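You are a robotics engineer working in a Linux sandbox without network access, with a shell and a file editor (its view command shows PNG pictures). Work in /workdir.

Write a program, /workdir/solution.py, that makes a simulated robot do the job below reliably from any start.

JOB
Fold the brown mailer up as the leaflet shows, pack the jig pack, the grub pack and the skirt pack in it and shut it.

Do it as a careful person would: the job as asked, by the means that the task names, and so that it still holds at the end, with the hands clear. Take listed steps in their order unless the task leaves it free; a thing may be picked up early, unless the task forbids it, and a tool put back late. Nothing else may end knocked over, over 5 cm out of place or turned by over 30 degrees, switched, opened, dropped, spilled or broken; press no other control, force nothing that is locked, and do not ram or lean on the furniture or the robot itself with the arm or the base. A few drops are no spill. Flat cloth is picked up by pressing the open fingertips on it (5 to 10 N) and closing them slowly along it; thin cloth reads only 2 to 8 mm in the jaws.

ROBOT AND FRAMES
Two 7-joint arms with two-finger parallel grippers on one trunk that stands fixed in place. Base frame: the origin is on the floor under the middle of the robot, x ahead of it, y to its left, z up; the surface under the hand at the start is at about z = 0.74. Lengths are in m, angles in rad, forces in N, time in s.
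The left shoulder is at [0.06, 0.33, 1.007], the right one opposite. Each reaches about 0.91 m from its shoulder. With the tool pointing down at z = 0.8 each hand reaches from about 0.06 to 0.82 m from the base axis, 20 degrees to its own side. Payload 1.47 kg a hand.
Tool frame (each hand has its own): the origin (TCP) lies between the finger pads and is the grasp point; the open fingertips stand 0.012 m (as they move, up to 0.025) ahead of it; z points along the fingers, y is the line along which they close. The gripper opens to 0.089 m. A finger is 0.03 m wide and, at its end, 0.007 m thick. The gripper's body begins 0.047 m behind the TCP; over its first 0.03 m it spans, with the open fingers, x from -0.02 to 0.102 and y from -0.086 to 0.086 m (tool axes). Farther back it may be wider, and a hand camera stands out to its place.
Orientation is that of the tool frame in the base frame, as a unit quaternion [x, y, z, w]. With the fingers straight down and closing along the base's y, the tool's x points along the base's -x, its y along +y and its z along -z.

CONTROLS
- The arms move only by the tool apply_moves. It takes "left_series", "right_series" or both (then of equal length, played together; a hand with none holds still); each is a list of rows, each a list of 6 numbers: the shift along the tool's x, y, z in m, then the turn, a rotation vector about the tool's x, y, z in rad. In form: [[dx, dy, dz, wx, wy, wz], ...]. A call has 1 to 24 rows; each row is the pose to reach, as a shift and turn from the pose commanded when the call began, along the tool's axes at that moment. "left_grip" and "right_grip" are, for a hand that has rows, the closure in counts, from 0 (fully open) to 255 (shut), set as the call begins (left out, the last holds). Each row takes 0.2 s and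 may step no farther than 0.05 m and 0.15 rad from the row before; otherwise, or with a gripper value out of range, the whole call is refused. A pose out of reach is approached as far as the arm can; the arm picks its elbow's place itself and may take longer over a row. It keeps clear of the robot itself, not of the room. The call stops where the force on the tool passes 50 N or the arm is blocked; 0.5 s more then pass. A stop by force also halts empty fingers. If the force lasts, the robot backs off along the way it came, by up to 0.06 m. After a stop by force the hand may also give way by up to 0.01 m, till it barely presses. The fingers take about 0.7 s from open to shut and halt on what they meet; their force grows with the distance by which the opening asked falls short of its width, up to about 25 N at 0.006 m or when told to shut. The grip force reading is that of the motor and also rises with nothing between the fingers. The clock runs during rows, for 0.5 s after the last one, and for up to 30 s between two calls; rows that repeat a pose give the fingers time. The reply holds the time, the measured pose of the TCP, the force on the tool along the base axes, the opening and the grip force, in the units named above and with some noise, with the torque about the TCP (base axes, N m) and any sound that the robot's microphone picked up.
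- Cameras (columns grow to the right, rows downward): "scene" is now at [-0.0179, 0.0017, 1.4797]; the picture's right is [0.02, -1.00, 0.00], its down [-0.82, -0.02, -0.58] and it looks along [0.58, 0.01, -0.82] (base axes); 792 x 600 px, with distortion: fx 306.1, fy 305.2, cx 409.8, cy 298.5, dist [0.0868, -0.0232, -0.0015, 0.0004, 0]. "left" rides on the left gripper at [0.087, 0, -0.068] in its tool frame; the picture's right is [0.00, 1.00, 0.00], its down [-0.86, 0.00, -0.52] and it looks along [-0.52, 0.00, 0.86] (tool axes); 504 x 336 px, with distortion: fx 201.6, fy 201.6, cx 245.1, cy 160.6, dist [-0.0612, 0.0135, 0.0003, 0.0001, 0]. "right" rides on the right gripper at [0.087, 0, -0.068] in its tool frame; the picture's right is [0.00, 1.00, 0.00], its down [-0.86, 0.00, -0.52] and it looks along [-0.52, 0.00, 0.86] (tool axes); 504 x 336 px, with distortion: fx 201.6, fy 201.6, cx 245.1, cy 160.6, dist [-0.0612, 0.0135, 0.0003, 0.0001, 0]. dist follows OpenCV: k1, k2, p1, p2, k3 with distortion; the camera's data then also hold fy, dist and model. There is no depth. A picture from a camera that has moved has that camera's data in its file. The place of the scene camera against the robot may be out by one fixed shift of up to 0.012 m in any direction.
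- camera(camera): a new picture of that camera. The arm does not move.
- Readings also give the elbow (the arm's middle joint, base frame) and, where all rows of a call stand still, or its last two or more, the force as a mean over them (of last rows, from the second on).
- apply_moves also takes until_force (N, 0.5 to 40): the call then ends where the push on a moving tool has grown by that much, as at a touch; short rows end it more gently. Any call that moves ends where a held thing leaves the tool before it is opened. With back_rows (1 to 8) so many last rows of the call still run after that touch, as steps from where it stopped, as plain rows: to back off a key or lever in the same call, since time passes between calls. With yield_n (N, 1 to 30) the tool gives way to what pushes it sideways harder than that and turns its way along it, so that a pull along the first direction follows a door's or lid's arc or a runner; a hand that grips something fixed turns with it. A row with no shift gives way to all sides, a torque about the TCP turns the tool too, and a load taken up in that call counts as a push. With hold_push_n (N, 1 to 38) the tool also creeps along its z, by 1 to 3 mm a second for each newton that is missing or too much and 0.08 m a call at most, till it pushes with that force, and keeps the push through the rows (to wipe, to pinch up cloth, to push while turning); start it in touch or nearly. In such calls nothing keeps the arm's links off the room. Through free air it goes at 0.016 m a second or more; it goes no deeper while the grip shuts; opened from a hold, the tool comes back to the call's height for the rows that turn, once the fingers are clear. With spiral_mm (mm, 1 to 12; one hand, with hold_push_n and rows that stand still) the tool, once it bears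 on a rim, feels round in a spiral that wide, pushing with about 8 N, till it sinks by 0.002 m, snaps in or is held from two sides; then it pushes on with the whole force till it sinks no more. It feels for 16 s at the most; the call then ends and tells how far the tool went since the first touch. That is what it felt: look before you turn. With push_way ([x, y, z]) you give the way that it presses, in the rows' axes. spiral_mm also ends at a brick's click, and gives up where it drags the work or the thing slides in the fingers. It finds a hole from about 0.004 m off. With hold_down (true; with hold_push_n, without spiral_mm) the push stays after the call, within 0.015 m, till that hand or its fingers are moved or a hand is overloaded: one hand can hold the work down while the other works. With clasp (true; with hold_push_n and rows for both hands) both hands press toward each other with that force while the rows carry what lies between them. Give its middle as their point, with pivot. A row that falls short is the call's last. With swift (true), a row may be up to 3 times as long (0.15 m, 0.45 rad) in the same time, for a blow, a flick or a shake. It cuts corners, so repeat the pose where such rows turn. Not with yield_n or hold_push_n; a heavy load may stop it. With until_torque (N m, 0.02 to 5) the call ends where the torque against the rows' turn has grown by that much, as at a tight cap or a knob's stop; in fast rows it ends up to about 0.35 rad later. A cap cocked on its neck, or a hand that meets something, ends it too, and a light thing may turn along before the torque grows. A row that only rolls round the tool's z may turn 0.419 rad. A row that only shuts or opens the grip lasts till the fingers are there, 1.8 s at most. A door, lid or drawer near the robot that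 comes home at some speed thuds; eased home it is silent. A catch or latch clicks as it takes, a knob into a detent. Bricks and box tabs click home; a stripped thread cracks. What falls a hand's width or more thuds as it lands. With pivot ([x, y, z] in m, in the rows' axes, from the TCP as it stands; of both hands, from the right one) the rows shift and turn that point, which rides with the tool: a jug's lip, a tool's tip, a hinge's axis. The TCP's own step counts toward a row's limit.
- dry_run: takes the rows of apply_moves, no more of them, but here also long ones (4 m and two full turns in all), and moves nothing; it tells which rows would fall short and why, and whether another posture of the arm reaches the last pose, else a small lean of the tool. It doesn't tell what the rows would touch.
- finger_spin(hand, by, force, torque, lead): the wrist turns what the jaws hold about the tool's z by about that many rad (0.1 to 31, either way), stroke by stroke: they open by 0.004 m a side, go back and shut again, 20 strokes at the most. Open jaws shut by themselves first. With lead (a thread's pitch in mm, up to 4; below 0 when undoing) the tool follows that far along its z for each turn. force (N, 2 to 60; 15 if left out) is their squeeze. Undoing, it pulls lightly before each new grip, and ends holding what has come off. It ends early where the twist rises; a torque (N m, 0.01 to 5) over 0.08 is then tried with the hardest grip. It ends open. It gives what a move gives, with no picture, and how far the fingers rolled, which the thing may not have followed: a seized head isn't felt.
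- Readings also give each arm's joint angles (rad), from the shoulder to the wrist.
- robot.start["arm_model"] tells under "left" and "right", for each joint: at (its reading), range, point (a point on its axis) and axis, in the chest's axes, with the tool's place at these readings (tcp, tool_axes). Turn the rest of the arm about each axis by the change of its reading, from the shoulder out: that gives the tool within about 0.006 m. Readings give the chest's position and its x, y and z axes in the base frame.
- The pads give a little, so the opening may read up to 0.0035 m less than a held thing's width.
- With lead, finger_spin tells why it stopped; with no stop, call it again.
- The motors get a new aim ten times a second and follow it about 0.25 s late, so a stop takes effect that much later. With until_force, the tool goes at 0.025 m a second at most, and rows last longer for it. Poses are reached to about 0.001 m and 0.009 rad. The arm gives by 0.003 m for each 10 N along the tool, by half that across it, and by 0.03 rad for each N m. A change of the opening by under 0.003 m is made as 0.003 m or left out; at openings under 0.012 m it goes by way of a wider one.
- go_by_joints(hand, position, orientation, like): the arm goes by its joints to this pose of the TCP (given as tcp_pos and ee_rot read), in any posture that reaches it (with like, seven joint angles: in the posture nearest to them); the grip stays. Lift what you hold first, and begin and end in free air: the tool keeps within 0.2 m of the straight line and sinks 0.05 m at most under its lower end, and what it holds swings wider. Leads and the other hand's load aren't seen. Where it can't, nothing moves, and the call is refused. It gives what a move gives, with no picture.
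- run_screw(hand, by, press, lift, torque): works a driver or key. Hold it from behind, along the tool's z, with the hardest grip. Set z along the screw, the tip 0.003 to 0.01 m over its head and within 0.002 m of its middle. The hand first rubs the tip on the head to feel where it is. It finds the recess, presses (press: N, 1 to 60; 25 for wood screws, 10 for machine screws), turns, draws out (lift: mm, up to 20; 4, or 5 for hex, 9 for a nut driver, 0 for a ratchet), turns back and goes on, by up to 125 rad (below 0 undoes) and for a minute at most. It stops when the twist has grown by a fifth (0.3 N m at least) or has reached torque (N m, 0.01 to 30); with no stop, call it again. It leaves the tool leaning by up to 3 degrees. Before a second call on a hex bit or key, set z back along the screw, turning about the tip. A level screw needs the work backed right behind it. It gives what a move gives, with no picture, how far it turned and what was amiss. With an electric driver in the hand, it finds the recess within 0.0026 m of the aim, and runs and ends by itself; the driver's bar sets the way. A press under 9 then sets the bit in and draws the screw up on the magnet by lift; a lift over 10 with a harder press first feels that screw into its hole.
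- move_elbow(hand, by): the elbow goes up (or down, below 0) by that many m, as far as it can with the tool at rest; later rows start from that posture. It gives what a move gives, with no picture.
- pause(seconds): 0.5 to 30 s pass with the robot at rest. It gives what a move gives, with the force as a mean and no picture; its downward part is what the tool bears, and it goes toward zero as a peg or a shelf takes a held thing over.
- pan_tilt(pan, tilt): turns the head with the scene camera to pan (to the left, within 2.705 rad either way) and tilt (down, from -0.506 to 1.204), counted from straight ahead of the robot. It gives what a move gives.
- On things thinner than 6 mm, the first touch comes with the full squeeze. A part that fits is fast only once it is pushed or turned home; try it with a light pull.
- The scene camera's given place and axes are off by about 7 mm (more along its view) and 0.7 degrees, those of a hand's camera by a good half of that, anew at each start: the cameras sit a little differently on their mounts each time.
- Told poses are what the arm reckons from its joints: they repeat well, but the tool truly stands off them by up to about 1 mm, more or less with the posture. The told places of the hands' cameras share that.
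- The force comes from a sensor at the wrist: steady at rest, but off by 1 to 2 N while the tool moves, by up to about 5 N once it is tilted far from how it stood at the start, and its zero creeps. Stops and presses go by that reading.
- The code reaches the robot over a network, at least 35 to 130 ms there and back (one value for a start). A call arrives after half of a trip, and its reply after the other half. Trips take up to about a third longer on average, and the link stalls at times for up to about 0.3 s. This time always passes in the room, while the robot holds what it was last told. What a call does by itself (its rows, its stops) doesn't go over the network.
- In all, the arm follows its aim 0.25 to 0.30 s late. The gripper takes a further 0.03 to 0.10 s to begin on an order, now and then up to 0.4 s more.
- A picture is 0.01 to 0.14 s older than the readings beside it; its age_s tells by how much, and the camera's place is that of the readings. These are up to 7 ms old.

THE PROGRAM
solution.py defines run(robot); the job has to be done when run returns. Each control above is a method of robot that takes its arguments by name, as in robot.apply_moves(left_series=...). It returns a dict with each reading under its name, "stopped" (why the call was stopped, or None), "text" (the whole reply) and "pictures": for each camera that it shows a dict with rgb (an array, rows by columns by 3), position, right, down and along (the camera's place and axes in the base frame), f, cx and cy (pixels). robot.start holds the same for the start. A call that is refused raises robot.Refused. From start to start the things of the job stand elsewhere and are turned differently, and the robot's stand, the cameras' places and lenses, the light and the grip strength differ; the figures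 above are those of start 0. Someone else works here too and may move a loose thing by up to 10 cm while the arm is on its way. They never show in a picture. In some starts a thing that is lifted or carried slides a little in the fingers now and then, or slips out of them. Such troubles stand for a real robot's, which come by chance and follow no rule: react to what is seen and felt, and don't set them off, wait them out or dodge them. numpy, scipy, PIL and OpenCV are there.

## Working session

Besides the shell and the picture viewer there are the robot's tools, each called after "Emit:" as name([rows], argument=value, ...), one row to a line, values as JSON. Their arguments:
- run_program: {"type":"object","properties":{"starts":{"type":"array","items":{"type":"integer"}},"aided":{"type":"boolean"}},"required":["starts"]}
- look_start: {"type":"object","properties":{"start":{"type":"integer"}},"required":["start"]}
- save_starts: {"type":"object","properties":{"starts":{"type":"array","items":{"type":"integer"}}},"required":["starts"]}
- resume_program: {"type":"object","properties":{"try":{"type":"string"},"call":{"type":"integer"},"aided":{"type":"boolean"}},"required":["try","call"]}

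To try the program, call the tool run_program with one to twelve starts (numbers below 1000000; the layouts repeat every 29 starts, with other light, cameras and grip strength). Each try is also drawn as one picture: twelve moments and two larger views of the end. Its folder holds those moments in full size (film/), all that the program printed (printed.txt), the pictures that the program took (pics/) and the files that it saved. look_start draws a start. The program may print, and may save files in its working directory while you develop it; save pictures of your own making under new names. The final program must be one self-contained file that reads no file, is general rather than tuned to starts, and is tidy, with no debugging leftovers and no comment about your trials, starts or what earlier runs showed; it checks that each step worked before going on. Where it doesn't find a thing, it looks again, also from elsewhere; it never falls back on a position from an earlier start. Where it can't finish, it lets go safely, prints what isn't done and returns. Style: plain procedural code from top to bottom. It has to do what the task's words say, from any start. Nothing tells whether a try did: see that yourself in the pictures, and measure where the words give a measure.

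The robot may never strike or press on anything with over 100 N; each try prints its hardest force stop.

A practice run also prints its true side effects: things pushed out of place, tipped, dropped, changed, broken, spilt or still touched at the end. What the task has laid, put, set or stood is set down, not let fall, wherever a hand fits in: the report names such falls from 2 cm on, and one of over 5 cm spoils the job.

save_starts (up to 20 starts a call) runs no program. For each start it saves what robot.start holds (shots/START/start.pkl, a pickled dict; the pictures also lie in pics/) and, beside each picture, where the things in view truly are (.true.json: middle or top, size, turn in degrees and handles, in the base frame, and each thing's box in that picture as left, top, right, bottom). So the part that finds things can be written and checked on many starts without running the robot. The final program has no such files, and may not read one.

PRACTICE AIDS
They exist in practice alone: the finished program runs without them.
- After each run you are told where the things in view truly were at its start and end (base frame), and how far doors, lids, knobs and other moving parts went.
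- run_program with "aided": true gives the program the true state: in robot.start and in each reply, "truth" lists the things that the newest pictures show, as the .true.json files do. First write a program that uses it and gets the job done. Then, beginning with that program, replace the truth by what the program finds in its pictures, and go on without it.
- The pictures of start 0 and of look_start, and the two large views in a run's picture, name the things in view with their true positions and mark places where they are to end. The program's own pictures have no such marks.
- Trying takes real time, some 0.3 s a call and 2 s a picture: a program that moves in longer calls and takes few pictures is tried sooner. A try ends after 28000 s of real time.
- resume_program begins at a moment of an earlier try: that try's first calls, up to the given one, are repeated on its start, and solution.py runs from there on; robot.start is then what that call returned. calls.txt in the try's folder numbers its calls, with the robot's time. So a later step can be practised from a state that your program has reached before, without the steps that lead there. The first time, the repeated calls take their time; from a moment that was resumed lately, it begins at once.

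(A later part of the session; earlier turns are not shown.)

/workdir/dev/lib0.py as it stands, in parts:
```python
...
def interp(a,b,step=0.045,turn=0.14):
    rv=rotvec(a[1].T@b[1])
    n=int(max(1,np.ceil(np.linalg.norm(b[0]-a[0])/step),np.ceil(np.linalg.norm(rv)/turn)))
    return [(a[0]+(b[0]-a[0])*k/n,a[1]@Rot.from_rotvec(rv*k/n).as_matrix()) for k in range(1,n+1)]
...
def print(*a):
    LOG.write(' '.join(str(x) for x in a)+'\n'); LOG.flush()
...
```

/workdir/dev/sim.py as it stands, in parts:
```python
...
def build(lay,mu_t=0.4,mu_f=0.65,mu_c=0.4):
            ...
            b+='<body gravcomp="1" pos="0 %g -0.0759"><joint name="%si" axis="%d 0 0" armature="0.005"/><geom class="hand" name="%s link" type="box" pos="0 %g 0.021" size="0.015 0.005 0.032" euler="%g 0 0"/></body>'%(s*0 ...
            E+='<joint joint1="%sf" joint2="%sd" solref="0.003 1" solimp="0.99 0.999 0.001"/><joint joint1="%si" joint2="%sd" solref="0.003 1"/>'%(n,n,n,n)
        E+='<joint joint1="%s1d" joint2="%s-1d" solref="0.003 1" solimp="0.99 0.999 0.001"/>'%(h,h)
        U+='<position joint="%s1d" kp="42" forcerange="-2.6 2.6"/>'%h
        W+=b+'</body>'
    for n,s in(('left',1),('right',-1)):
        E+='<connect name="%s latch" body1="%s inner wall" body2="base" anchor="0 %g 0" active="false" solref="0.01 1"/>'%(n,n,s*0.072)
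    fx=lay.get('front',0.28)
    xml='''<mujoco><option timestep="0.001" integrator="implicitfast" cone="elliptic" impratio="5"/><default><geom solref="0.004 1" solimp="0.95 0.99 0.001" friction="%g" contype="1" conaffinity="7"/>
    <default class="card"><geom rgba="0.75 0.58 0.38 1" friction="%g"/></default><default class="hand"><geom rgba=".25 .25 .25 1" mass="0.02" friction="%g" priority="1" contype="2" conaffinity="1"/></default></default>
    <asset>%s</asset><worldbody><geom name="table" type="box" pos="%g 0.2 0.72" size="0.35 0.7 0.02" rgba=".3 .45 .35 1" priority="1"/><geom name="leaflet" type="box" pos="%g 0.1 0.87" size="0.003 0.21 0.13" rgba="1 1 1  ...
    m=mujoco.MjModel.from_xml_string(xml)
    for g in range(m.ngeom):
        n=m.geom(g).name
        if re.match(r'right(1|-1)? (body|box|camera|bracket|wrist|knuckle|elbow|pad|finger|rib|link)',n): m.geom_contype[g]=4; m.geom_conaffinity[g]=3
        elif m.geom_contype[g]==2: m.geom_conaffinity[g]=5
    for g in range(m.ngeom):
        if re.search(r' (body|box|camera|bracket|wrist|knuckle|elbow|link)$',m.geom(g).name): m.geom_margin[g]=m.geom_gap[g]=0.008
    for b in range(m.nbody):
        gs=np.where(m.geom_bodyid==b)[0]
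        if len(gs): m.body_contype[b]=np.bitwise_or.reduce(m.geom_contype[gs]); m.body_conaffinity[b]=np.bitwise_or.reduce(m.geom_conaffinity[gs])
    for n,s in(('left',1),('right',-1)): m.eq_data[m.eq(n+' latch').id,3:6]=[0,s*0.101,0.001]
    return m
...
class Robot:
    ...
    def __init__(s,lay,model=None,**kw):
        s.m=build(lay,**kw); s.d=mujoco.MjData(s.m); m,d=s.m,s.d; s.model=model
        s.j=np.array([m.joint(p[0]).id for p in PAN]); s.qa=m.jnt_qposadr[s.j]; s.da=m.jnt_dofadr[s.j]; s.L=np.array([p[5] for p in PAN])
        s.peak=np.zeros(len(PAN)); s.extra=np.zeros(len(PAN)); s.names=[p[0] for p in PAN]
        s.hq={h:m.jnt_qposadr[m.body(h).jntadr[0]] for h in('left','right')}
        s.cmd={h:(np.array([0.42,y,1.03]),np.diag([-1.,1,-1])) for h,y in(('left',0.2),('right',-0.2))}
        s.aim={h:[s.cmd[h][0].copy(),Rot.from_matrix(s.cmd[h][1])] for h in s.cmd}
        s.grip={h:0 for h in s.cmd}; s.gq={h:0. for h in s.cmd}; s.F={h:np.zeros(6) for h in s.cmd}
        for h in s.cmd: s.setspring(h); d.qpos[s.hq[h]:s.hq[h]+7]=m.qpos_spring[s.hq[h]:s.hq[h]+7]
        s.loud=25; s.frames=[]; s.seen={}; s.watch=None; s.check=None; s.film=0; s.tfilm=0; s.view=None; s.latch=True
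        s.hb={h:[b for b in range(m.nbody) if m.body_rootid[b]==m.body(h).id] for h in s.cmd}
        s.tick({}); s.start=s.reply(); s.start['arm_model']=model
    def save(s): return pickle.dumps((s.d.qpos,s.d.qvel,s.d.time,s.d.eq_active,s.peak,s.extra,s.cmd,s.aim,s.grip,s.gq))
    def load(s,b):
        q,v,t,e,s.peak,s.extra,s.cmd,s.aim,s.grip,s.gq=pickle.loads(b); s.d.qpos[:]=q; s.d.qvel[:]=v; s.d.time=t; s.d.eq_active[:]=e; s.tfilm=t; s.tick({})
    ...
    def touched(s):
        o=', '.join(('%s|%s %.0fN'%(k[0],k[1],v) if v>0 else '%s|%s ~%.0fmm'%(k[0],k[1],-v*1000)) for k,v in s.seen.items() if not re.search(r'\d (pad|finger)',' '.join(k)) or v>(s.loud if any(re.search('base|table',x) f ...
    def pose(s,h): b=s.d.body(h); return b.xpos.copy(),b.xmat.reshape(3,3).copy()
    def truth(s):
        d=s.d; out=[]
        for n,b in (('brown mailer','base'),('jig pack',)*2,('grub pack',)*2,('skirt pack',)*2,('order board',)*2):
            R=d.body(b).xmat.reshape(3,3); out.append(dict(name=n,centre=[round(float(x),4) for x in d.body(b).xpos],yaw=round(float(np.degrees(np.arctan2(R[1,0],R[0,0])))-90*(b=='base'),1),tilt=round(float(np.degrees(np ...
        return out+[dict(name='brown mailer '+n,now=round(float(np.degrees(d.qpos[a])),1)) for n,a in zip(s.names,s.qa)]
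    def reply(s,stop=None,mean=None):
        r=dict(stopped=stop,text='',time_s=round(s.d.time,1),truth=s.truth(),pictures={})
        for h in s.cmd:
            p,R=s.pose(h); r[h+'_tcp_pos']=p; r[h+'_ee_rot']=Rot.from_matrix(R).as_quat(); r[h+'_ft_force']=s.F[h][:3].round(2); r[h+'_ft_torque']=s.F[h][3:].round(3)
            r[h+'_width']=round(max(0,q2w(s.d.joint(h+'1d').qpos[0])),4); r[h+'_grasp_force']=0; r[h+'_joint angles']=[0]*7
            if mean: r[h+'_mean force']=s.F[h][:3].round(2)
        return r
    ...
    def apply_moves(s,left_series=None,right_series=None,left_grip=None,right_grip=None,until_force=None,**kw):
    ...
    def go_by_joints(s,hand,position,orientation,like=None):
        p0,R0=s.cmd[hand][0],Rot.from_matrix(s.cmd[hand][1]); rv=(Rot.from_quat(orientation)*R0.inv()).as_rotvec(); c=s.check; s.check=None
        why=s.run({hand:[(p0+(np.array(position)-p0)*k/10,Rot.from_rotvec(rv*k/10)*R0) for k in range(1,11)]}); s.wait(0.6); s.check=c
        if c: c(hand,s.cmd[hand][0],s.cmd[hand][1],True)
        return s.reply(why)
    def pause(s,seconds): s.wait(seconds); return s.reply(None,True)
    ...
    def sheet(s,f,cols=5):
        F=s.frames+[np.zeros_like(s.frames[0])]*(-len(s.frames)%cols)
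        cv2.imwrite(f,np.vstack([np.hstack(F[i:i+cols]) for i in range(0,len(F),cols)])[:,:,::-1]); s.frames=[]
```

```bash
cd /workdir; sed -i 's/m.geom_margin\[g\]=m.geom_gap\[g\]=0.008/m.geom_gap[g]=0.008/' dev/sim.py
cat > dev/motion.py <<'E'
import numpy as np
import cv2
from scipy.spatial.transform import Rotation as Rot

UP = np.array([0.0, 0.0, 1.0])
HAND = {1: 'left', -1: 'right'}
WIDTHS = [0, .0024, .0056, .0095, .0156, .0257, .0367, .0467, .0576, .0677, .0789, .0888]
COUNTS = [255, 250, 240, 230, 210, 180, 150, 120, 90, 60, 30, 0]

W = {}


class Setback(Exception):
    """A step did not go as planned."""


def unit(v):
    v = np.asarray(v, float)
    return v / np.linalg.norm(v)


def sin(deg):
    return np.sin(np.radians(deg))


def cos(deg):
    return np.cos(np.radians(deg))


def turn(axis, deg):
    return Rot.from_rotvec(unit(axis) * np.radians(deg)).as_matrix()


def rotvec(R):
    return Rot.from_matrix(R).as_rotvec()


def frame(z, x):
    z = unit(z)
    x = unit(np.asarray(x, float) - z * np.dot(x, z))
    return np.column_stack([x, np.cross(z, x), z])


def tip_length(width):
    """How far the fingertips stand ahead of the TCP at this opening."""
    return np.sqrt(0.055 ** 2 - (width / 2 - 0.009) ** 2) - 0.0299


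def measured(s):
    r = W['reply']
    return np.array(r[HAND[s] + '_tcp_pos']), Rot.from_quat(r[HAND[s] + '_ee_rot']).as_matrix()


def force(s):
    r = W['reply']
    return np.array(r.get(HAND[s] + '_mean force', r[HAND[s] + '_ft_force']))


def opening(s):
    return W['reply'][HAND[s] + '_width']


def arm_pose(s, q):
    arm = W['arms'][HAND[s]]
    R, t, points, axes = np.eye(3), np.zeros(3), [], []
    for axis, point, angle in zip(arm['axis'], np.array(arm['point']), q - arm['at']):
        points.append(R @ point + t + W['chest'])
        axes.append(R @ unit(axis))
        step = turn(axis, np.degrees(angle))
        t, R = t + R @ (point - step @ point), R @ step
    return R @ arm['tcp'] + t + W['chest'], R @ np.array(arm['tool_axes']).T, np.array(points), np.array(axes)


def posture(s, pose, q=None):
    """Joint angles for a pose, with the elbow straight above the line from shoulder to wrist."""
    p, R = pose
    if q is None:
        wrist = p - 0.247 * R[:, 2] - W['chest'] - W['arms'][HAND[s]]['point'][0]
        q = np.array([-s * np.arctan2(wrist[1], wrist[0]), 0.4, 0, 1.7, 0, 1.0, 0])
        left_over = arm_pose(s, q)[1].T @ R
        q[6] = -s * np.arctan2(left_over[1, 0], left_over[0, 0])
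    free = [0, 1, 3, 4, 5, 6]
    for _ in range(100):
        at, axes_at, points, axes = arm_pose(s, q)
        error = np.r_[p - at, 0.3 * rotvec(R @ axes_at.T)]
        if np.linalg.norm(error) < 3e-4:
            break
        J = np.vstack([np.cross(axes, at - points).T, 0.3 * axes.T])[:, free]
        dq = J.T @ np.linalg.solve(J @ J.T + 1e-4 * np.eye(6), error)
        q[free] += dq * min(1, 0.3 / np.abs(dq).max())
    return q, np.linalg.norm(error)


def take(reply, hands):
    W['reply'] = reply
    if reply['stopped'] or any('out of reach' in key for key in reply):
        for s in (1, -1):
            W['aim'][s] = measured(s)
        raise Setback(reply['stopped'] or 'a pose was out of reach')


def rows_through(s, poses, step):
    rows, (p0, R0) = [], W['aim'][s]
    for p, R in poses:
        rv = rotvec(R0.T @ R)
        n = int(max(1, np.ceil(np.linalg.norm(p - p0) / step), np.ceil(np.linalg.norm(rv) / 0.14)))
        rows += [(p0 + (p - p0) * k / n, R0 @ Rot.from_rotvec(rv * k / n).as_matrix()) for k in range(1, n + 1)]
        p0, R0 = p, R
    return rows


def move_both(paths, step=0.045, rest=0, widths={}):
    rows = {s: rows_through(s, poses, step) for s, poses in paths.items()}
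    n = max(map(len, rows.values())) + rest
    rows = {s: r + r[-1:] * (n - len(r)) for s, r in rows.items()}
    for i in range(0, n, 24):
        call = {}
        for s in rows:
            p0, R0 = W['aim'][s]
            call[HAND[s] + '_series'] = [np.r_[R0.T @ (p - p0), rotvec(R0.T @ R)].tolist() for p, R in rows[s][i:i + 24]]
            W['aim'][s] = rows[s][i:i + 24][-1]
            if widths.get(s) is not None:
                call[HAND[s] + '_grip'] = int(round(np.interp(widths[s], WIDTHS, COUNTS)))
        take(W['robot'].apply_moves(**call), rows)


def move(s, *poses, step=0.045, rest=0, width=None):
    move_both({s: poses}, step, rest, {s: width})


def shifted(pose, by):
    return pose[0] + by, pose[1]


def shift(s, by, **how):
    move(s, shifted(W['aim'][s], by), **how)


def swing(s, pose):
    q = posture(s, pose)[0]
    q[[4, 6]] = (q[[4, 6]] + np.pi) % (2 * np.pi) - np.pi
    W['aim'][s] = pose
    take(W['robot'].go_by_joints(hand=HAND[s], position=pose[0].tolist(),
                                 orientation=Rot.from_matrix(pose[1]).as_quat().tolist(), like=q.tolist()), [s])


def wait(seconds):
    take(W['robot'].pause(seconds=seconds), [])


def way(s, v):
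    """A direction given in the mailer's axes, mirrored for the side s, in the base frame."""
    return turn(UP, W['box'][2]) @ (np.array([1, s, 1]) * v)


def spot(s, p):
    return np.array([W['box'][0], W['box'][1], W['table']]) + way(s, p)


def at(s, p, z, x, width=0.0, pad=None, corner=0.0):
    """Tool pose that has its fingertip at p, all in the mailer's frame mirrored for the side s."""
    R = frame(way(s, z), way(s, x))
    tcp = spot(s, p) - tip_length(width) * R[:, 2] - corner * R[:, 0]
    if pad is not None:
        tcp -= width / 2 * R[:, 1] * np.sign(R[:, 1] @ way(s, pad))
    return tcp, R


def tip_in_box(s, width=0.0, corner=0.0):
    p, R = measured(s)
    tip = p + tip_length(width) * R[:, 2] + corner * R[:, 0]
    return np.array([1, s, 1]) * (turn(UP, -W['box'][2]) @ (tip - spot(s, np.zeros(3))))
E
cat > dev/stages.py <<'E'
DOWN = (0, 0, -1)


def ready(s):
    return np.array([0.42, 0.15 + 0.27 * s, W['table'] + 0.30]), frame(DOWN, (1, 0.5 * s, 0))


def hold(s, u, v, z, x, push=18.0):
    """Press the mailer down with the shut fingers of hand s."""
    pose = at(s, (u, v, 0.003), z, x)
    pose = shifted(pose, UP * (0.015 * abs(pose[1][2, 0]) + 0.007 * abs(pose[1][2, 1])))
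    move(s, shifted(pose, 0.16 * UP), width=0)
    move(s, shifted(pose, 0.03 * UP), shifted(pose, 0.004 * UP), rest=2)
    zero = force(s)
    inward = unit(np.array([0.06, 0.33 * s, 0]) - pose[0] * [1, 1, 0])
    W['held'] = pose
    move(s, pose, shifted(pose, 0.002 * inward - 0.006 * UP), step=0.003, rest=2)
    for _ in range(6):
        missing = push * UP - (force(s) - zero)
        note('hold', force(s) - zero)
        if missing[2] < 0.15 * push:
            return
        ahead = 0.0003 * missing[2] * inward - 0.0007 * missing[2] * UP - 0.0003 * missing * [1, 1, 0]
        shift(s, ahead * min(1, 0.008 / np.linalg.norm(ahead)), step=0.004, rest=2)
    raise Setback('the mailer could not be held down')


def let_go(s, rise=0.16):
    pose = W['held']
    move(s, pose, shifted(pose, 0.004 * UP), step=0.01)
    move(s, shifted(pose, rise * UP))


def pry(s, edge, inward, hinge, axis, push, angle, shrink, camera, width=0.05):
    """Bend a flat panel up from the table by pressing a finger pad against its edge."""
    edge, inward, hinge = np.array(edge, float), unit(inward), np.array(hinge, float)
    along = np.cross(UP, inward) * np.sign(np.cross(UP, inward) @ camera)
    lean = 0.1 * inward - UP

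    def pad_at(p, x=along):
        return at(s, p, lean - x * (lean @ x), x, width, -inward)

    outside = pad_at(edge - 0.007 * inward)
    move(s, shifted(outside, 0.14 * UP), width=width)
    move(s, shifted(outside, 0.02 * UP), shifted(outside, 0.005 * UP), rest=2)
    zero = force(s)
    for depth in (0.002, 0.004, 0.006):
        move(s, shifted(outside, -depth * UP), step=0.004, rest=2)
        note('table', force(s) - zero, measured(s)[0] - outside[0])
        if (force(s) - zero)[2] > 1.5:
            break
    level = UP * (measured(s)[0][2] - outside[0][2] + 0.0002)
    move(s, shifted(outside, level))
    ahead, felt = -0.004, 0.0
    while felt < push - 0.7:
        ahead += 0.004 if felt < 1 and ahead < 0 else min(0.003, (push - felt) / 1500)
        if ahead > 0.016:
            raise Setback('no edge was felt')
        move(s, pad_at(edge + ahead * inward + level), step=0.002, rest=2)
        felt = -(force(s) - zero) @ way(s, inward)
        note('edge', round(ahead, 4), force(s) - zero)
    start = edge + ahead * inward + level
    arm = start - hinge
    radial = unit(arm - unit(axis) * (arm @ unit(axis)))
    arc = [pad_at(hinge + turn(axis, a) @ (arm - radial * shrink * min(1, a / 25)), turn(axis, a) @ along)
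           for a in np.linspace(0, angle, 10)[1:]]
    move(s, *arc, rest=2)
    felt = np.linalg.norm(force(s) - zero)
    note('pried', force(s) - zero)
    away = way(s, turn(axis, angle - 25) @ radial)
    shift(s, 0.03 * away, step=0.01)
    note('released')
    return felt > 1.0


def front_wall(s=-1):
    hold(-s, 0.04, -0.015, (0, -0.5, -0.87), (0, 1, 0))
    pry(s, (-0.14, 0.032, 0), (1, 0, 0), (-0.0665, 0, 0.0015), (0, 1, 0), 7.5, 48, 0.0, (0, 1, 0))

    def push(a, r=0.060):
        lean = np.interp(a, [20, 45, 90, 135], [28, 38, 25, 3])
        radial, out = np.array([-cos(a), 0, sin(a)]), np.array([-sin(a), 0, -cos(a)])
        back = np.array([-sin(lean), 0, cos(lean)])
        p = 0.0735 * radial - (0.0735 - r) * back if a < 90 - lean else r * radial
        p = p + 0.0015 * out + (-0.0665, 0.07, 0.0015)
        p[2] = max(p[2], 0.03 * sin(lean) + 0.002)
        return at(s, p, -back + (0, -0.12, 0), (1, 0, 0), corner=0.015)

    first = shifted(push(18), way(s, (-0.008, 0, 0)))
    move(s, shifted(first, way(s, (-0.01, 0, 0.06))), width=0)
    move(s, first, rest=2)
    zero = force(s)
    move(s, *[push(a) for a in range(20, 141, 8)], rest=2)
    overbend(s, push, -0.0665, zero)
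    move(s, *[push(a) for a in range(140, 70, -16)], shifted(push(70), 0.1 * UP))
    note('front wall')
    let_go(-s)


def overbend(s, push, hinge, zero, corner=0.015, goal=147):
    extra = 0.0
    for _ in range(4):
        p = tip_in_box(s, corner=corner)
        angle = np.degrees(np.arctan2(p[2] - 0.0033, (p[0] - hinge) * np.sign(hinge)))
        felt = np.linalg.norm(force(s) - zero)
        note('overbend', round(angle, 1), force(s) - zero)
        if angle > goal - 2 or felt > 14:
            break
        extra += min(0.005, 0.0012 * (goal - angle))
        move(s, shifted(push(140), -extra * UP), step=0.003, rest=2)
    wait(4)
    note('held')


WING_EDGE = np.array([0.250, 0.129, 0])
WING_IN = unit((-0.943, -0.334, 0))


def back_push(s, a, depth=0.02):
    T = turn((0, -1, 0), a)
    hinge = np.array([0.0665, 0, 0.0015])
    along = T @ np.cross(UP, WING_IN)
    z = unit(-UP - 0.1 * np.array([1, 0, 0]))
    z = unit(z - along * (z @ along))
    x = np.cross(along, z)
    x *= np.sign(x[0])
    p = hinge + T @ (WING_EDGE - hinge - 0.0015 * UP) + depth * z
    return at(s, p, z, x, corner=-0.015)


def back_wall(s=1):
    hold(-s, -0.005, 0.06, (0, -0.55, -0.83), (0, 1, 0))
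    pry(s, WING_EDGE, WING_IN, (0.0665, 0, 0.0015), (0, -1, 0), 4.5, 45, 0.003, (0, 1, 0))
    first = shifted(back_push(s, 12), way(s, (0.008, 0, 0)))
    move(s, shifted(first, 0.09 * UP), width=0)
    move(s, first, *[back_push(s, a) for a in range(14, 99, 7)], rest=2)
    note('back up', force(s))
    move(s, *[back_push(s, a) for a in range(91, 27, -9)])
    note('back released')
    let_go(-s, 0.08)
    hold(-s, 0.0, 0.22, (0, -0.3, -0.95), (0, -1, 0))

    def press(a, r=0.06, v=0.07):
        lean = np.interp(a, [105, 135], [10, 3])
        p = np.array([0.0665 + r * cos(a) + 0.0015 * sin(a), v, 0.0015 + r * sin(a) - 0.0015 * cos(a)])
        return at(s, p, (-sin(lean), np.interp(a, [105, 130], [-0.35, -0.1]), -cos(lean)), (1, 0, 0), corner=-0.015)

    zero = force(s)
    move(s, *[back_push(s, a) for a in range(35, 106, 10)])
    note('back 105')
    move(s, press(110, 0.15, 0.11), press(117, 0.12, 0.085), press(123, 0.09), press(129), press(135), press(140), step=0.015, rest=2)
    overbend(s, press, 0.0665, zero, -0.015)
    move(s, press(135), press(120), shifted(press(120), way(s, (0.06, 0.03, 0.05))), shifted(press(120), way(s, (0.09, 0.14, 0.12))), step=0.02)
    note('back wall')
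    let_go(-s)
E
cat > dev/h.py <<'E'
import sys,os,pickle,time; sys.path.insert(0,'/workdir/dev')
import sim, numpy as np
np.set_printoptions(precision=4,suppress=True,linewidth=220)
MODEL=pickle.load(open('/workdir/shots/1/start.pkl','rb'))['arm_model']
G={}
for f in ('motion','stages'): exec(compile(open('/workdir/dev/%s.py'%f).read(),f,'exec'),G)
globals().update({k:v for k,v in G.items() if not k.startswith('__')})
QUIET=set(os.environ.get('Q','hold,table,edge').split(','))
def short(n): return ''.join(w[0] for w in n.split()).upper() if n not in('lid',) else 'lid'
LAST={}
def note(tag,*a):
    if tag in QUIET: return
    r=W['robot']; t=r.truth(); ch=[]
    for x in t:
        if 'now' in x:
            n=x['name'][13:]
            if abs(x['now']-LAST.get(n,0))>0.9: ch.append('%s=%.0f'%(short(n),x['now'])); LAST[n]=x['now']
    b=t[0]; pose=(round(b['centre'][0],3),round(b['centre'][1],3),round(b['yaw']+90,1),b['tilt'])
    if pose!=LAST.get('pose'): ch.append(str(pose)); LAST['pose']=pose
    print('%5.1f'%r.d.time,tag,*[np.round(x,1) if isinstance(x,np.ndarray) and np.abs(x).max()>0.3 else x for x in a],' '.join(ch),'||',r.touched(),*['IK:'+k for k in sorted(BAD)]); BAD.clear()
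G['note']=note
BAD=set(); Q={}
def check(h,p,R,jump=False):
    s=1 if h=='left' else -1
    if not jump and s in Q and np.linalg.norm(p-Q[s][1])<0.015 and np.abs(R-Q[s][2]).max()<0.07: return
    q,e=posture(s,(p,R),None if jump or s not in Q else Q[s][0].copy())
    if jump or s not in Q: q[[4,6]]=(q[[4,6]]+np.pi)%(2*np.pi)-np.pi
    Q[s]=(q,p,R); rg=np.array(MODEL[h]['range']); mg=np.minimum(q-rg[:,0],rg[:,1]-q)
    if e>1e-3: BAD.add('%s reach'%h); del Q[s]
    elif q[3]<0.75: BAD.add('%s far'%h)
    for i in np.where(mg<0.2)[0]: BAD.add('%s j%d%s'%(h,i+1,'!' if mg[i]<0 else ''))
    if abs(q[5])<0.12 : BAD.add('%s j6~0'%h)
def sync():
    b=W['robot'].truth()[0]; W['box']=np.array([b['centre'][0],b['centre'][1],b['yaw']+90])
G['sync']=sync
def begin(state=None,box=(0.46,0.19,-90),**kw):
    r=sim.Robot(dict(box=box,board=(0.446,-0.263,-42),front=0.27),model=MODEL,**kw); r.check=check
    W.update(robot=r,arms=MODEL,chest=np.array([0,0,1.007]),table=0.74)
    if state: r.load(open('/tmp/st_%s.pkl'%state,'rb').read())
    W['reply']=r.reply(); W['aim']={s:r.cmd[HAND[s]] for s in(1,-1)}; sync()
    if not state:
        for s in(1,-1): swing(s,ready(s))
    return r
def keep(state): open('/tmp/st_%s.pkl'%state,'wb').write(W['robot'].save())
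def home():
    move_both({s:[ready(s)] for s in(1,-1)}); note('home'); sync()
E
cat > /tmp/t.py <<'E'
exec(open('/workdir/dev/h.py').read())
r=begin(); r.view=[dict(az=75,el=15,W=300,H=220)]; r.film=1.6; r.tfilm=12
try:
    front_wall(); home(); keep('front')
except Setback as e: note('SETBACK',e)
r.sheet('/workdir/dev/m0.png',6)
E
time python /tmp/t.py
```

```text
 26.2 pried [0. 0. 0.] FW=16 (0.46, 0.19, 0.2, 0.0) || front wall|R1 pad 5N
 27.4 released  || 
 36.0 overbend 137.3 [-3.2  0.   3.8] FW=136 LFE=-3 RFE=-3 (0.461, 0.19, 0.4, 0.0) || front wall|R-1 finger 4N, front wall|R1 pad 4N, front wall|R-1 pad 5N
 37.4 overbend 139.9 [-3.2 -0.   6.5] FW=139 LFE=-4 RFE=-4 || front wall|R-1 pad 7N, front wall|R1 pad 0N
 38.8 overbend 142.3 [-4.2 -0.1  9.4] FW=141 LFE=-6 RFE=-6 || front wall|R1 pad 1N, front wall|R-1 pad 9N
 40.2 overbend 144.6 [-5.3 -0.1 12.9] FW=143 LFE=-8 RFE=-8 (0.461, 0.19, 0.5, 0.0) || front wall|R1 pad 3N, front wall|R-1 pad 11N
 45.4 held (0.462, 0.19, 0.8, 0.0) || front wall|R1 pad 3N, front wall|R-1 pad 12N
 47.6 front wall FW=80 LFE=-0 RFE=-0 (0.463, 0.19, 1.1, 0.0) || front wall|R1 pad 3N, front wall|R-1 pad 12N, front wall|L body ~8mm
 52.6 home  || 
real	0m8.728s
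user	0m8.769s
sys	0m0.076s
```

```bash
cd /workdir; cat > /tmp/t.py <<'E'
exec(open('/workdir/dev/h.py').read())
r=begin('front'); r.view=[dict(az=75,el=15,W=300,H=220,dist=0.75,at=(0.53,0.19,0.85))]; r.film=1.7; r.tfilm=r.d.time+16
try:
    back_wall(); home(); keep('back')
except Setback as e: note('SETBACK',e)
r.sheet('/workdir/dev/m0.png',6)
E
time python /tmp/t.py
```

```text
 75.4 pried [4.  2.2 1.6] FW=80 BW=34 lid=12 LLW=7 (0.459, 0.188, 2.1, 0.0) || L lid wing|L1 pad 6N
 76.8 released BW=9 lid=-1 LLW=-0 || L lid wing|L1 pad 4N
 83.6 back up [0. 0. 0.] lid=12 (0.457, 0.187, 3.2, 0.0) || L lid wing|L1 pad 6N, L lid wing|L-1 pad 8N
 85.8 back released  || 
100.6 back 105 (0.458, 0.187, 3.0, 0.0) || R inner wall|R1 pad 5N, R inner wall|R-1 pad 5N
104.2 overbend 139.9 [0. 0. 0.]  || R inner wall|R1 pad 5N, R inner wall|R-1 pad 5N
105.6 overbend 143.8 [0. 0. 0.]  || R inner wall|R1 pad 5N, R inner wall|R-1 pad 5N
107.0 overbend 147.1 [0. 0. 0.]  || R inner wall|R1 pad 5N, R inner wall|R-1 pad 5N
111.0 held  || R inner wall|R1 pad 5N, R inner wall|R-1 pad 5N
114.4 back wall  || R inner wall|R1 pad 5N, R inner wall|R-1 pad 5N
120.6 home (0.46, 0.188, 3.2, 9.9) || R inner wall|R1 pad 5N, R inner wall|R-1 pad 5N
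real	0m9.106s
user	0m9.208s
sys	0m0.064s
```

View /workdir/dev/m0.png

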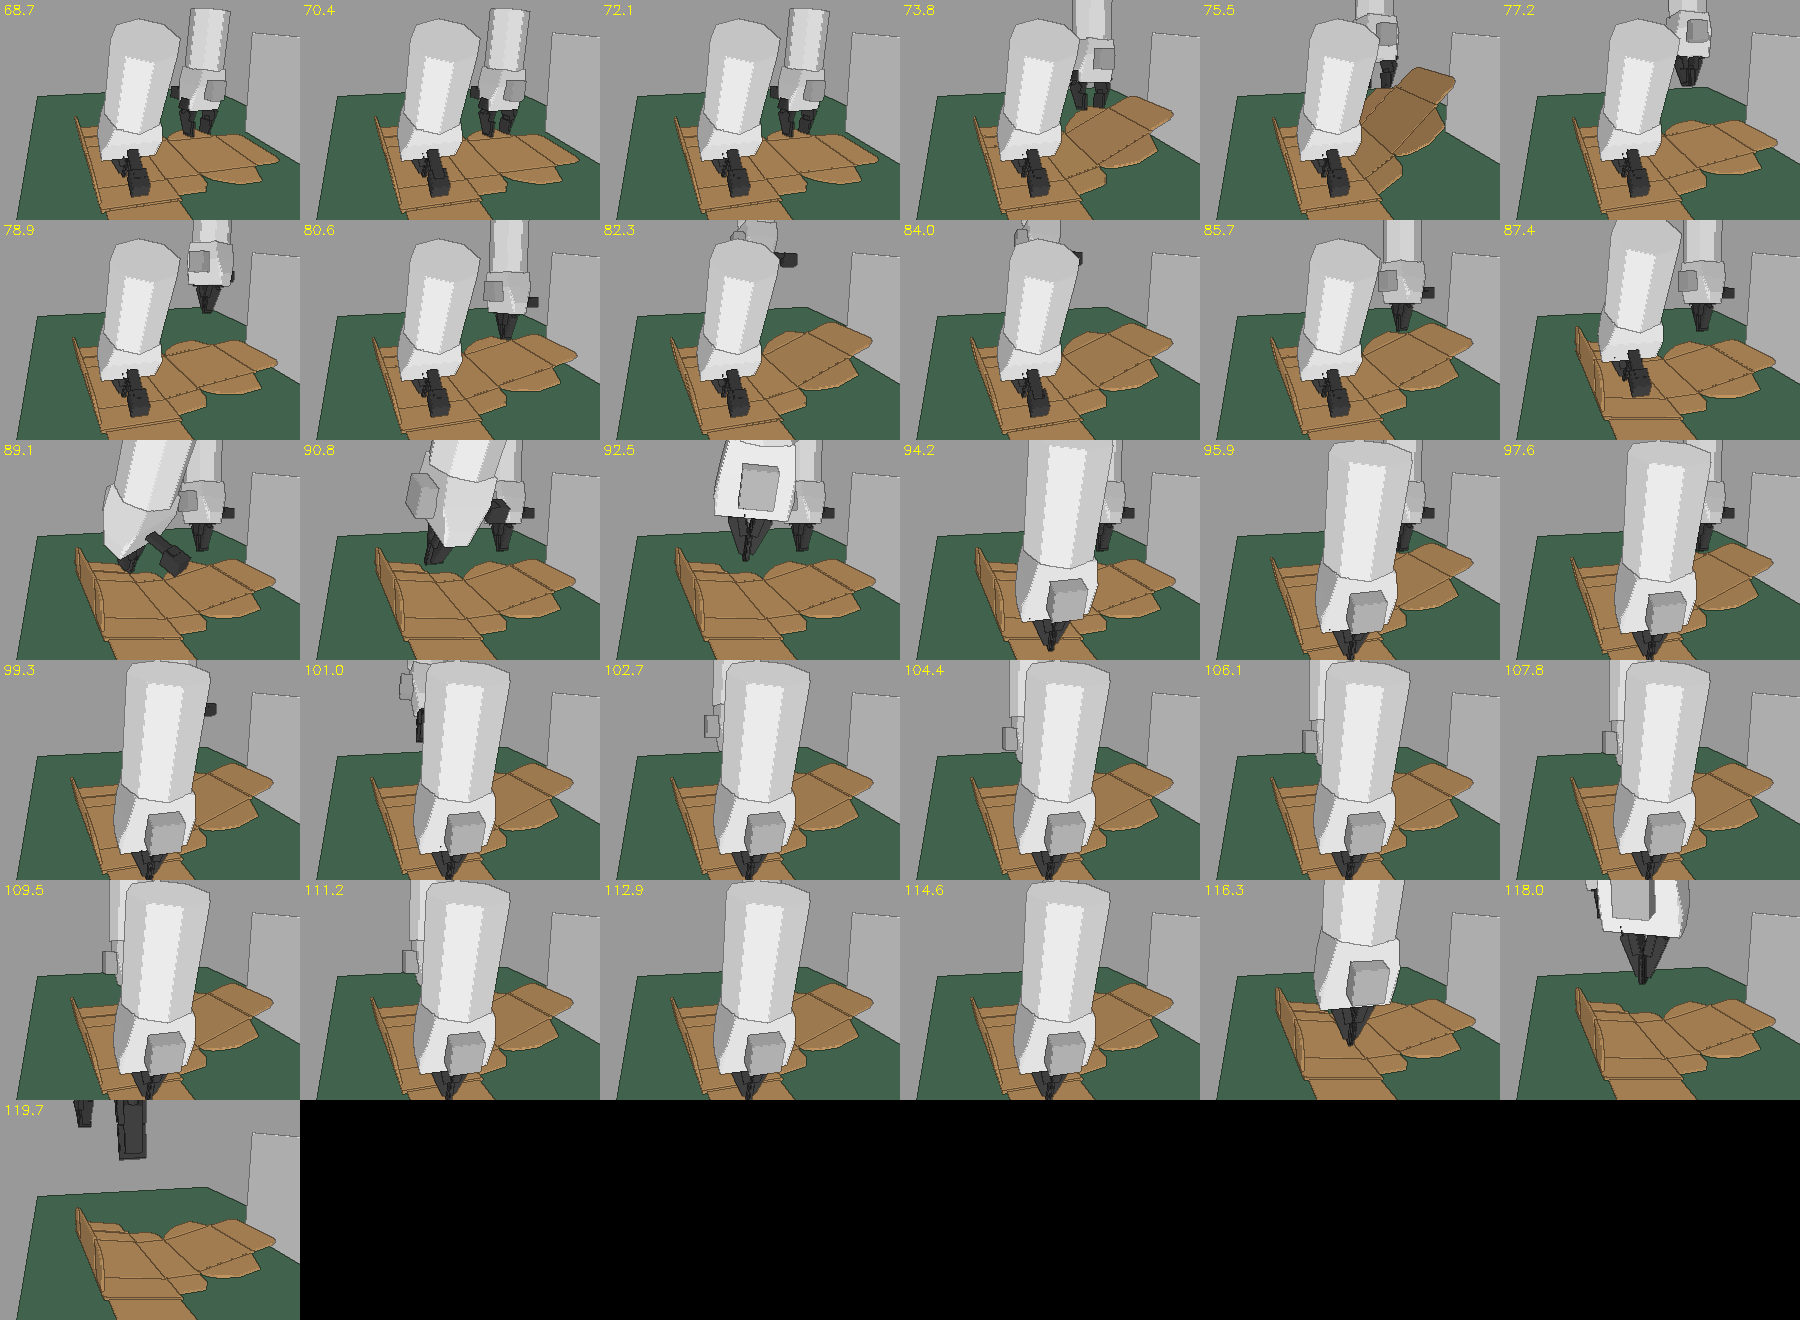

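```bash
cd /workdir; python - <<'E'
s=open('dev/stages.py').read()
i=s.index('def back_push')
s=s[:i]+'''def back_wall(s=1):
    hinge = np.array([0.0665, 0, 0.0015])

    def behind(a, r, v, gap):
        return hinge + turn((0, -1, 0), a) @ (r, v, -gap)

    def hook(a):
        z = unit((np.interp(a, [15, 60, 105], [0.3, 0.1, -0.25]), -0.7, -0.7))
        p = behind(a, 0.222, 0.0925, 0.022) + 0.025 * z
        p[2] = max(p[2], 0.014)
        return at(s, p, z, (0, -1, 0))

    def press(a, r=0.06):
        z = (np.interp(a, [110, 135], [-0.35, -0.05]), np.interp(a, [110, 130], [-0.6, -0.2]), -1)
        return at(s, behind(a, r, 0.065, 0.007), z, (0, -1, 0))

    hold(-s, -0.005, 0.03, (0, -0.55, -0.83), (0, 1, 0))
    pry(s, WING_EDGE, WING_IN, hinge, (0, -1, 0), 4.5, 55, 0.003, (0, -1, 0))
    first = shifted(hook(5), way(s, (0, 0.045, 0)))
    move(s, shifted(first, 0.14 * UP), width=0)
    move(s, first, *[hook(a) for a in range(5, 99, 7)], rest=2)
    note('back up', force(s))
    move(s, *[hook(a) for a in range(91, 27, -9)])
    note('back released')
    let_go(-s, 0.12)
    hold(-s, 0.0, 0.22, (0, -0.3, -0.95), (0, 1, 0))
    zero = force(s)
    move(s, *[hook(a) for a in range(35, 106, 10)])
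    note('back 105')
    move(s, press(112, 0.19), press(117, 0.14), press(123, 0.09), press(129), press(135), press(140), step=0.02, rest=2)
    overbend(s, press, 0.0665, zero, 0.0)
    move(s, press(135), press(120), shifted(press(120), way(s, (0.06, 0.03, 0.03))), shifted(press(120), way(s, (0.09, 0.16, 0.10))), step=0.02)
    note('back wall')
    let_go(-s)


def hold_base(s):
    hold(s, -0.003, 0.06, (0, -0.05, -1), (0, 1, 0))


def ears(s):
    def finger(end, a, z, x, r=0.047, h=0.03):
        """Fingertip against the outside of the ear at this end, when that is folded in by a."""
        R = frame(z, x)
        along, normal = np.array([-end * sin(a), cos(a), 0]), np.array([end * cos(a), sin(a), 0])
        lean = -R[:, 2] @ normal
        half = np.abs(normal @ R[:, :2])
        gap = max(half @ (0.015, 0.007), half @ (0.009, 0.013) - 0.008 * lean, half @ (0.009, 0.025) - 0.04 * lean,
                  half @ (0.015, 0.007) - 0.04 * lean)
        return at(s, (0.0685 * end, 0.105, h) + r * along + (gap + 0.0015) * normal, z, x)

    def back(a):
        z = (np.interp(a, [0, 60, 160], [0.0, 0.2, 0.55]), np.interp(a, [0, 60, 130], [-0.9, -0.75, -0.3]), -1)
        return finger(1, a, z, (0, 1, 0), h=np.interp(a, [0, 90], [0.035, 0.04]))

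    def front(a):
        z = (np.interp(a, [60, 160], [0.0, -0.15]), np.interp(a, [0, 130], [-0.2, -0.1]), -1)
        return finger(-1, a, z, (0, 1, 0), h=0.04)

    move(s, shifted(back(-25), way(s, (0, 0.08, 0.12))), width=0)
    move(s, shifted(back(-25), way(s, (0, 0.05, 0.02))), *[back(a) for a in range(-25, 166, 19)], rest=8)
    note('back ear in', force(s))
    move(s, *[back(a) for a in (140, 115, 90, 70)], shifted(back(70), way(s, (-0.03, 0.04, 0.07))))
    note('back ear')
    move(s, shifted(front(-25), 0.07 * UP), *[front(a) for a in range(-25, 166, 19)], rest=8)
    note('front ear in', force(s))
    move(s, *[front(a) for a in (140, 115, 90, 70)], shifted(front(70), way(s, (0, 0.02, 0.07))))
    note('front ear')
'''
open('dev/stages.py','w').write(s)
E
cat > /tmp/t.py <<'E'
exec(open('/workdir/dev/h.py').read())
r=begin('front'); r.view=[dict(az=-60,el=15,W=260,H=200,dist=0.7,at=(0.53,0.19,0.85))]; r.film=2.2; r.tfilm=r.d.time+23
try:
    back_wall(); home(); keep('back')
    hold_base(-1); ears(1); let_go(-1); home(); hold_base(1); ears(-1); keep('ears')
except Setback as e: note('SETBACK',e)
r.frames=r.frames[:36]
r.sheet('/workdir/dev/m0.png',6)
E
time python /tmp/t.py
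```

```text
 74.4 pried [3.7 1.5 2.3] FW=80 BW=42 lid=15 LLW=8 (0.461, 0.188, 1.5, 0.0) || L lid wing|L-1 pad 7N
 75.8 released BW=13 lid=-1 LLW=-0 || L lid wing|L-1 pad 4N
 82.4 back up [ 1.   0.2 -0.1] BW=88 lid=9 (0.461, 0.187, 0.4, 0.0) || L body|L lid wing 12N, L-1 finger|tuck flap 3N, L lid wing|L1 elbow ~6mm, L lid wing|L1 knuckle ~8mm, L1 link|tuck flap ~6mm, L-1 link|tuck flap ~6mm, L1 finger|tuck flap 2N, L1 pad|tuck flap 0N, L-1 pad|tuck flap 0N, L1 rib|tuck flap 3N
 84.6 back released BW=35 lid=-1 (0.461, 0.187, 0.5, 0.0) || L1 rib|tuck flap 1N, L1 link|tuck flap ~5mm, L-1 link|tuck flap ~6mm, L body|L lid wing 6N
 96.0 back 105 BW=97 lid=8 ROW=1 (0.456, 0.185, 1.3, 1.3) || L body|L lid wing 4N, R inner wall|R-1 pad 5N, R inner wall|R1 pad 5N, L1 link|tuck flap ~7mm, L-1 link|tuck flap ~7mm, L1 finger|tuck flap 1N, L1 rib|tuck flap 1N, L1 rib|lid 1N, L lid wing|L1 finger 1N, L lid wing|L-1 pad 1N, L-1 pad|lid 2N, L1 finger|lid 1N
 99.4 overbend 133.0 [1.5 0.  2.8] BW=131 lid=2 ROW=-0 (0.455, 0.185, 1.4, 0.0) || L1 finger|lid 1N, L-1 pad|lid 4N, R inner wall|R1 pad 5N, R inner wall|R-1 pad 5N, back wall|L-1 pad 3N, L1 rib|lid 3N, back wall|L1 rib 2N
100.8 overbend 135.9 [1.7 0.1 3.9] BW=134 LBE=-2 RBE=-2 (0.455, 0.185, 1.5, 0.0) || back wall|L-1 pad 4N, R inner wall|R1 pad 5N, R inner wall|R-1 pad 5N
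102.2 overbend 138.7 [2.3 0.1 5.8] BW=136 LBE=-3 RBE=-3 || back wall|L-1 pad 6N, R inner wall|R1 pad 5N, R inner wall|R-1 pad 5N
103.6 overbend 141.2 [3.1 0.1 8.7] BW=139 LBE=-5 RBE=-5 || back wall|L-1 pad 9N, R inner wall|R1 pad 5N, R inner wall|R-1 pad 5N
109.0 held (0.451, 0.184, 2.5, 0.0) || back wall|L-1 pad 12N, R inner wall|R1 pad 5N, R inner wall|R-1 pad 5N
112.8 back wall BW=73 lid=0 LBE=-0 RBE=-0 (0.445, 0.184, 3.9, 0.0) || back wall|L-1 pad 10N, R inner wall|R1 pad 5N, R inner wall|R-1 pad 5N, back wall|L1 rib 2N, L body|lid ~0mm, L body|L lid wing 1N
119.0 home (0.446, 0.185, 4.1, 0.0) || R inner wall|R1 pad 5N, R inner wall|R-1 pad 5N
134.2 back ear in [-0.6  2.7  0.5] BW=72 LBE=150 LLW=120 (0.444, 0.177, 4.2, 0.0) || L back ear|L-1 rib 5N, R wrist|tuck flap 1N, L box|L lid wing ~3mm, L back ear|L1 pad 7N, L back ear|L-1 finger 4N, L body|L lid wing 23N, lid|R wrist ~5mm, L back ear|L-1 pad 2N IK:left j6~0
136.2 back ear BW=74 LBE=82 LLW=63 (0.444, 0.178, 4.2, 0.0) || L body|L lid wing 2N, L back ear|L-1 pad 1N IK:left j6~0
140.4 SETBACK stopped in row 16 (right hand): the force on the tool passed its limit FW=83 LFE=44 LBE=81 LWT=52 (0.459, 0.157, -28.6, 0.0) || L front ear|L1 rib 20N, front wall|R body 4N, lid|R body ~3mm, L front ear|L1 link ~1mm, L front ear|L-1 link 3N, front wall|L1 link ~6mm, front wall|L1 rib 17N, back wall|R body ~7mm IK:left j4
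real	0m10.952s
user	0m11.010s
sys	0m0.060s
```

```bash
cd /workdir; python - <<'E'
s=open('dev/stages.py').read()
s=s.replace("np.interp(a, [15, 60, 105], [0.3, 0.1, -0.25]), -0.7, -0.7))","np.interp(a, [15, 60, 105], [0.1, 0.0, -0.25]), -0.62, -0.78))").replace("behind(a, 0.222, 0.0925, 0.022)","behind(a, 0.230, 0.0925, 0.022)")
s=s.replace("        if missing[2] < 0.15 * push:\n            return","        if missing[2] < 0.15 * push:\n            return sync()")
s=s.replace("""        R = frame(z, x)
        along, normal""","""        R = frame(z, x)
        a, clear = max(a, 0), max(-a, 0) * 0.001
        along, normal""").replace("(gap + 0.0015) * normal","(gap + clear + 0.0015) * normal")
s=s.replace("shifted(press(120), way(s, (0.06, 0.03, 0.03))), shifted(press(120), way(s, (0.09, 0.16, 0.10))), step=0.02)","press(105), shifted(press(105), way(s, (0.06, 0.02, 0.0))), shifted(press(105), way(s, (0.08, 0.16, 0.05))), step=0.02)")
s=s.replace("z = (np.interp(a, [110, 135], [-0.35, -0.05]), np.interp(a, [110, 130], [-0.6, -0.2]), -1)","z = (np.interp(a, [105, 135], [-0.5, -0.05]), np.interp(a, [110, 130], [-0.6, -0.2]), -1)")
s=s.replace("for _ in range(4):\n        p = tip_in_box","for _ in range(6):\n        p = tip_in_box").replace("felt > 14","felt > 17")
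open('dev/stages.py','w').write(s)
s=open('dev/sim.py').read()
s=s.replace('impratio="5"','impratio="20"')
s=s.replace("any(re.search('base|table',x) for x in k)","any(re.search('base|table|inner wall' if s.flap else 'base|table',x) for x in k)").replace("s.loud=25;","s.loud=25; s.flap=True;")
open('dev/sim.py','w').write(s)
E
cat > /tmp/t.py <<'E'
exec(open('/workdir/dev/h.py').read())
r=begin(); r.view=[dict(az=-20,el=15,W=260,H=200,dist=0.55,at=(0.5,0.27,0.83))]
try:
    front_wall(); home(); keep('front')
    back_wall(); home(); keep('back')
    hold_base(-1); r.film=0.7; ears(1); r.film=0; let_go(-1); home(); hold_base(1); ears(-1); keep('ears')
except Setback as e: note('SETBACK',e)
r.frames=r.frames[:30]
r.sheet('/workdir/dev/m0.png',6)
E
time python /tmp/t.py | cut -c1-420
```

```text
 26.2 pried [-7.5 -0.2  2.5] FW=46 (0.46, 0.19, 0.1, 0.0) || front wall|R1 pad 4N
 27.4 released FW=19 || front wall|R1 pad 5N
 36.0 overbend 137.2 [-3.3  0.1  4.1] FW=137 LFE=-3 RFE=-3 || front wall|R-1 finger 4N, front wall|R1 pad 4N, front wall|R-1 pad 5N
 37.4 overbend 139.7 [-1.8  0.1  8.1] FW=139 LFE=-5 RFE=-5 || front wall|R-1 pad 7N, front wall|R1 pad 0N
 38.8 overbend 142.0 [-2.1  0.1 11.6] FW=142 LFE=-6 RFE=-6 || front wall|R1 pad 1N, front wall|R-1 pad 9N
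 40.2 overbend 144.3 [-2.2  0.1 15.5] FW=144 LFE=-9 RFE=-9 || front wall|R1 pad 2N, front wall|R-1 pad 11N
 41.6 overbend 146.1 [-2.5  0.1 17.5] FW=146 LFE=-10 RFE=-10 || front wall|R1 pad 3N, front wall|R-1 pad 13N
 45.6 held (0.46, 0.19, 0.2, 0.0) || front wall|R1 pad 3N, front wall|R-1 pad 13N
 47.8 front wall FW=81 LFE=-0 RFE=-0 (0.46, 0.19, 0.4, 0.0) || front wall|R1 pad 3N, front wall|R-1 pad 13N
 52.8 home (0.461, 0.19, 0.4, 0.0) || 
 73.6 pried [4.5 2.1 3.5] BW=46 lid=13 LLW=3 (0.459, 0.189, 0.8, 0.0) || L lid wing|L-1 pad 7N
 74.8 released BW=15 lid=-1 LLW=-0 || L lid wing|L-1 pad 6N
 81.0 back up [ 1.   0.1 -0.4] BW=89 lid=8 (0.459, 0.189, 0.7, 0.0) || L1 link|tuck flap 2N, L-1 link|tuck flap ~1mm, L body|L lid wing ~7mm, L1 rib|tuck flap 3N
 83.2 back released BW=38 lid=-1 || L1 rib|tuck flap 1N, L1 link|tuck flap 1N, L-1 link|tuck flap ~8mm
 94.6 back 105 BW=100 lid=6 ROW=1 (0.458, 0.189, 0.8, 2.4) || L1 link|tuck flap 1N, L-1 link|tuck flap ~6mm, L1 rib|tuck flap 1N, L lid wing|L-1 pad 1N, L-1 pad|lid 1N
 98.0 overbend 132.5 [ 1.6 -0.   4.1] BW=135 lid=1 LBE=-2 RBE=-2 ROW=-0 (0.458, 0.189, 0.8, 0.0) || L-1 pad|lid 4N, L-1 pad|tuck flap 1N, back wall|L-1 pad 4N
 99.4 overbend 135.0 [ 1.4 -0.   6.6] BW=138 LBE=-4 RBE=-4 || back wall|L-1 pad 6N
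100.8 overbend 137.3 [ 1.7 -0.   9.7] BW=140 LBE=-5 RBE=-5 || back wall|L-1 pad 9N
102.2 overbend 139.3 [ 2.  -0.  13.7] BW=142 LBE=-7 RBE=-7 || back wall|L-1 pad 12N
103.6 overbend 141.5 [ 2.1 -0.  18.2] BW=144 LBE=-9 RBE=-9 || back wall|L-1 pad 16N
107.6 held (0.458, 0.189, 0.9, 0.0) || back wall|L-1 pad 16N
111.8 back wall BW=76 lid=-0 LBE=-0 RBE=-0 (0.452, 0.189, 2.2, 0.0) || back wall|L-1 pad 16N, L body|lid ~4mm, L body|L lid wing 1N, back wall|L1 rib 0N
118.0 home (0.452, 0.189, 2.4, 0.0) || 
133.2 back ear in [-0.5  2.9  0.3] BW=73 LBE=150 LLW=119 (0.451, 0.18, 2.6, 0.0) || L back ear|L-1 rib 6N, R wrist|tuck flap 0N, lid|R body ~5mm, lid|R wrist ~3mm, L box|L lid wing ~3mm, L back ear|L1 pad 8N, L back ear|L-1 finger 5N, L body|L lid wing 25N, L back ear|L-1 pad 2N IK:left j6~0
135.2 back ear BW=76 LBE=82 LLW=63 || L body|L lid wing 2N, L back ear|L-1 pad 1N
138.5 SETBACK stopped in row 12 (right hand): the force on the tool passed its limit LFE=63 LBE=81 LWT=50 (0.454, 0.191, -22.0, 0.0) || base|R1 pad 45N, base|R-1 pad 26N, L front ear|L1 rib 5N, front wall|R body 4N, L inner wall|L1 knuckle ~1mm, L inner wall|L1 rib ~0mm, L inner wall|L1 link 18N, L inner wall|L-1 rib 12N, L inner wall|L-1 link ~0mm, lid|R body ~0mm, back wall|R body ~0mm, R camera|R lid wing ~5mm
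real	0m17.709s
user	0m17.796s
sys	0m0.054s
```

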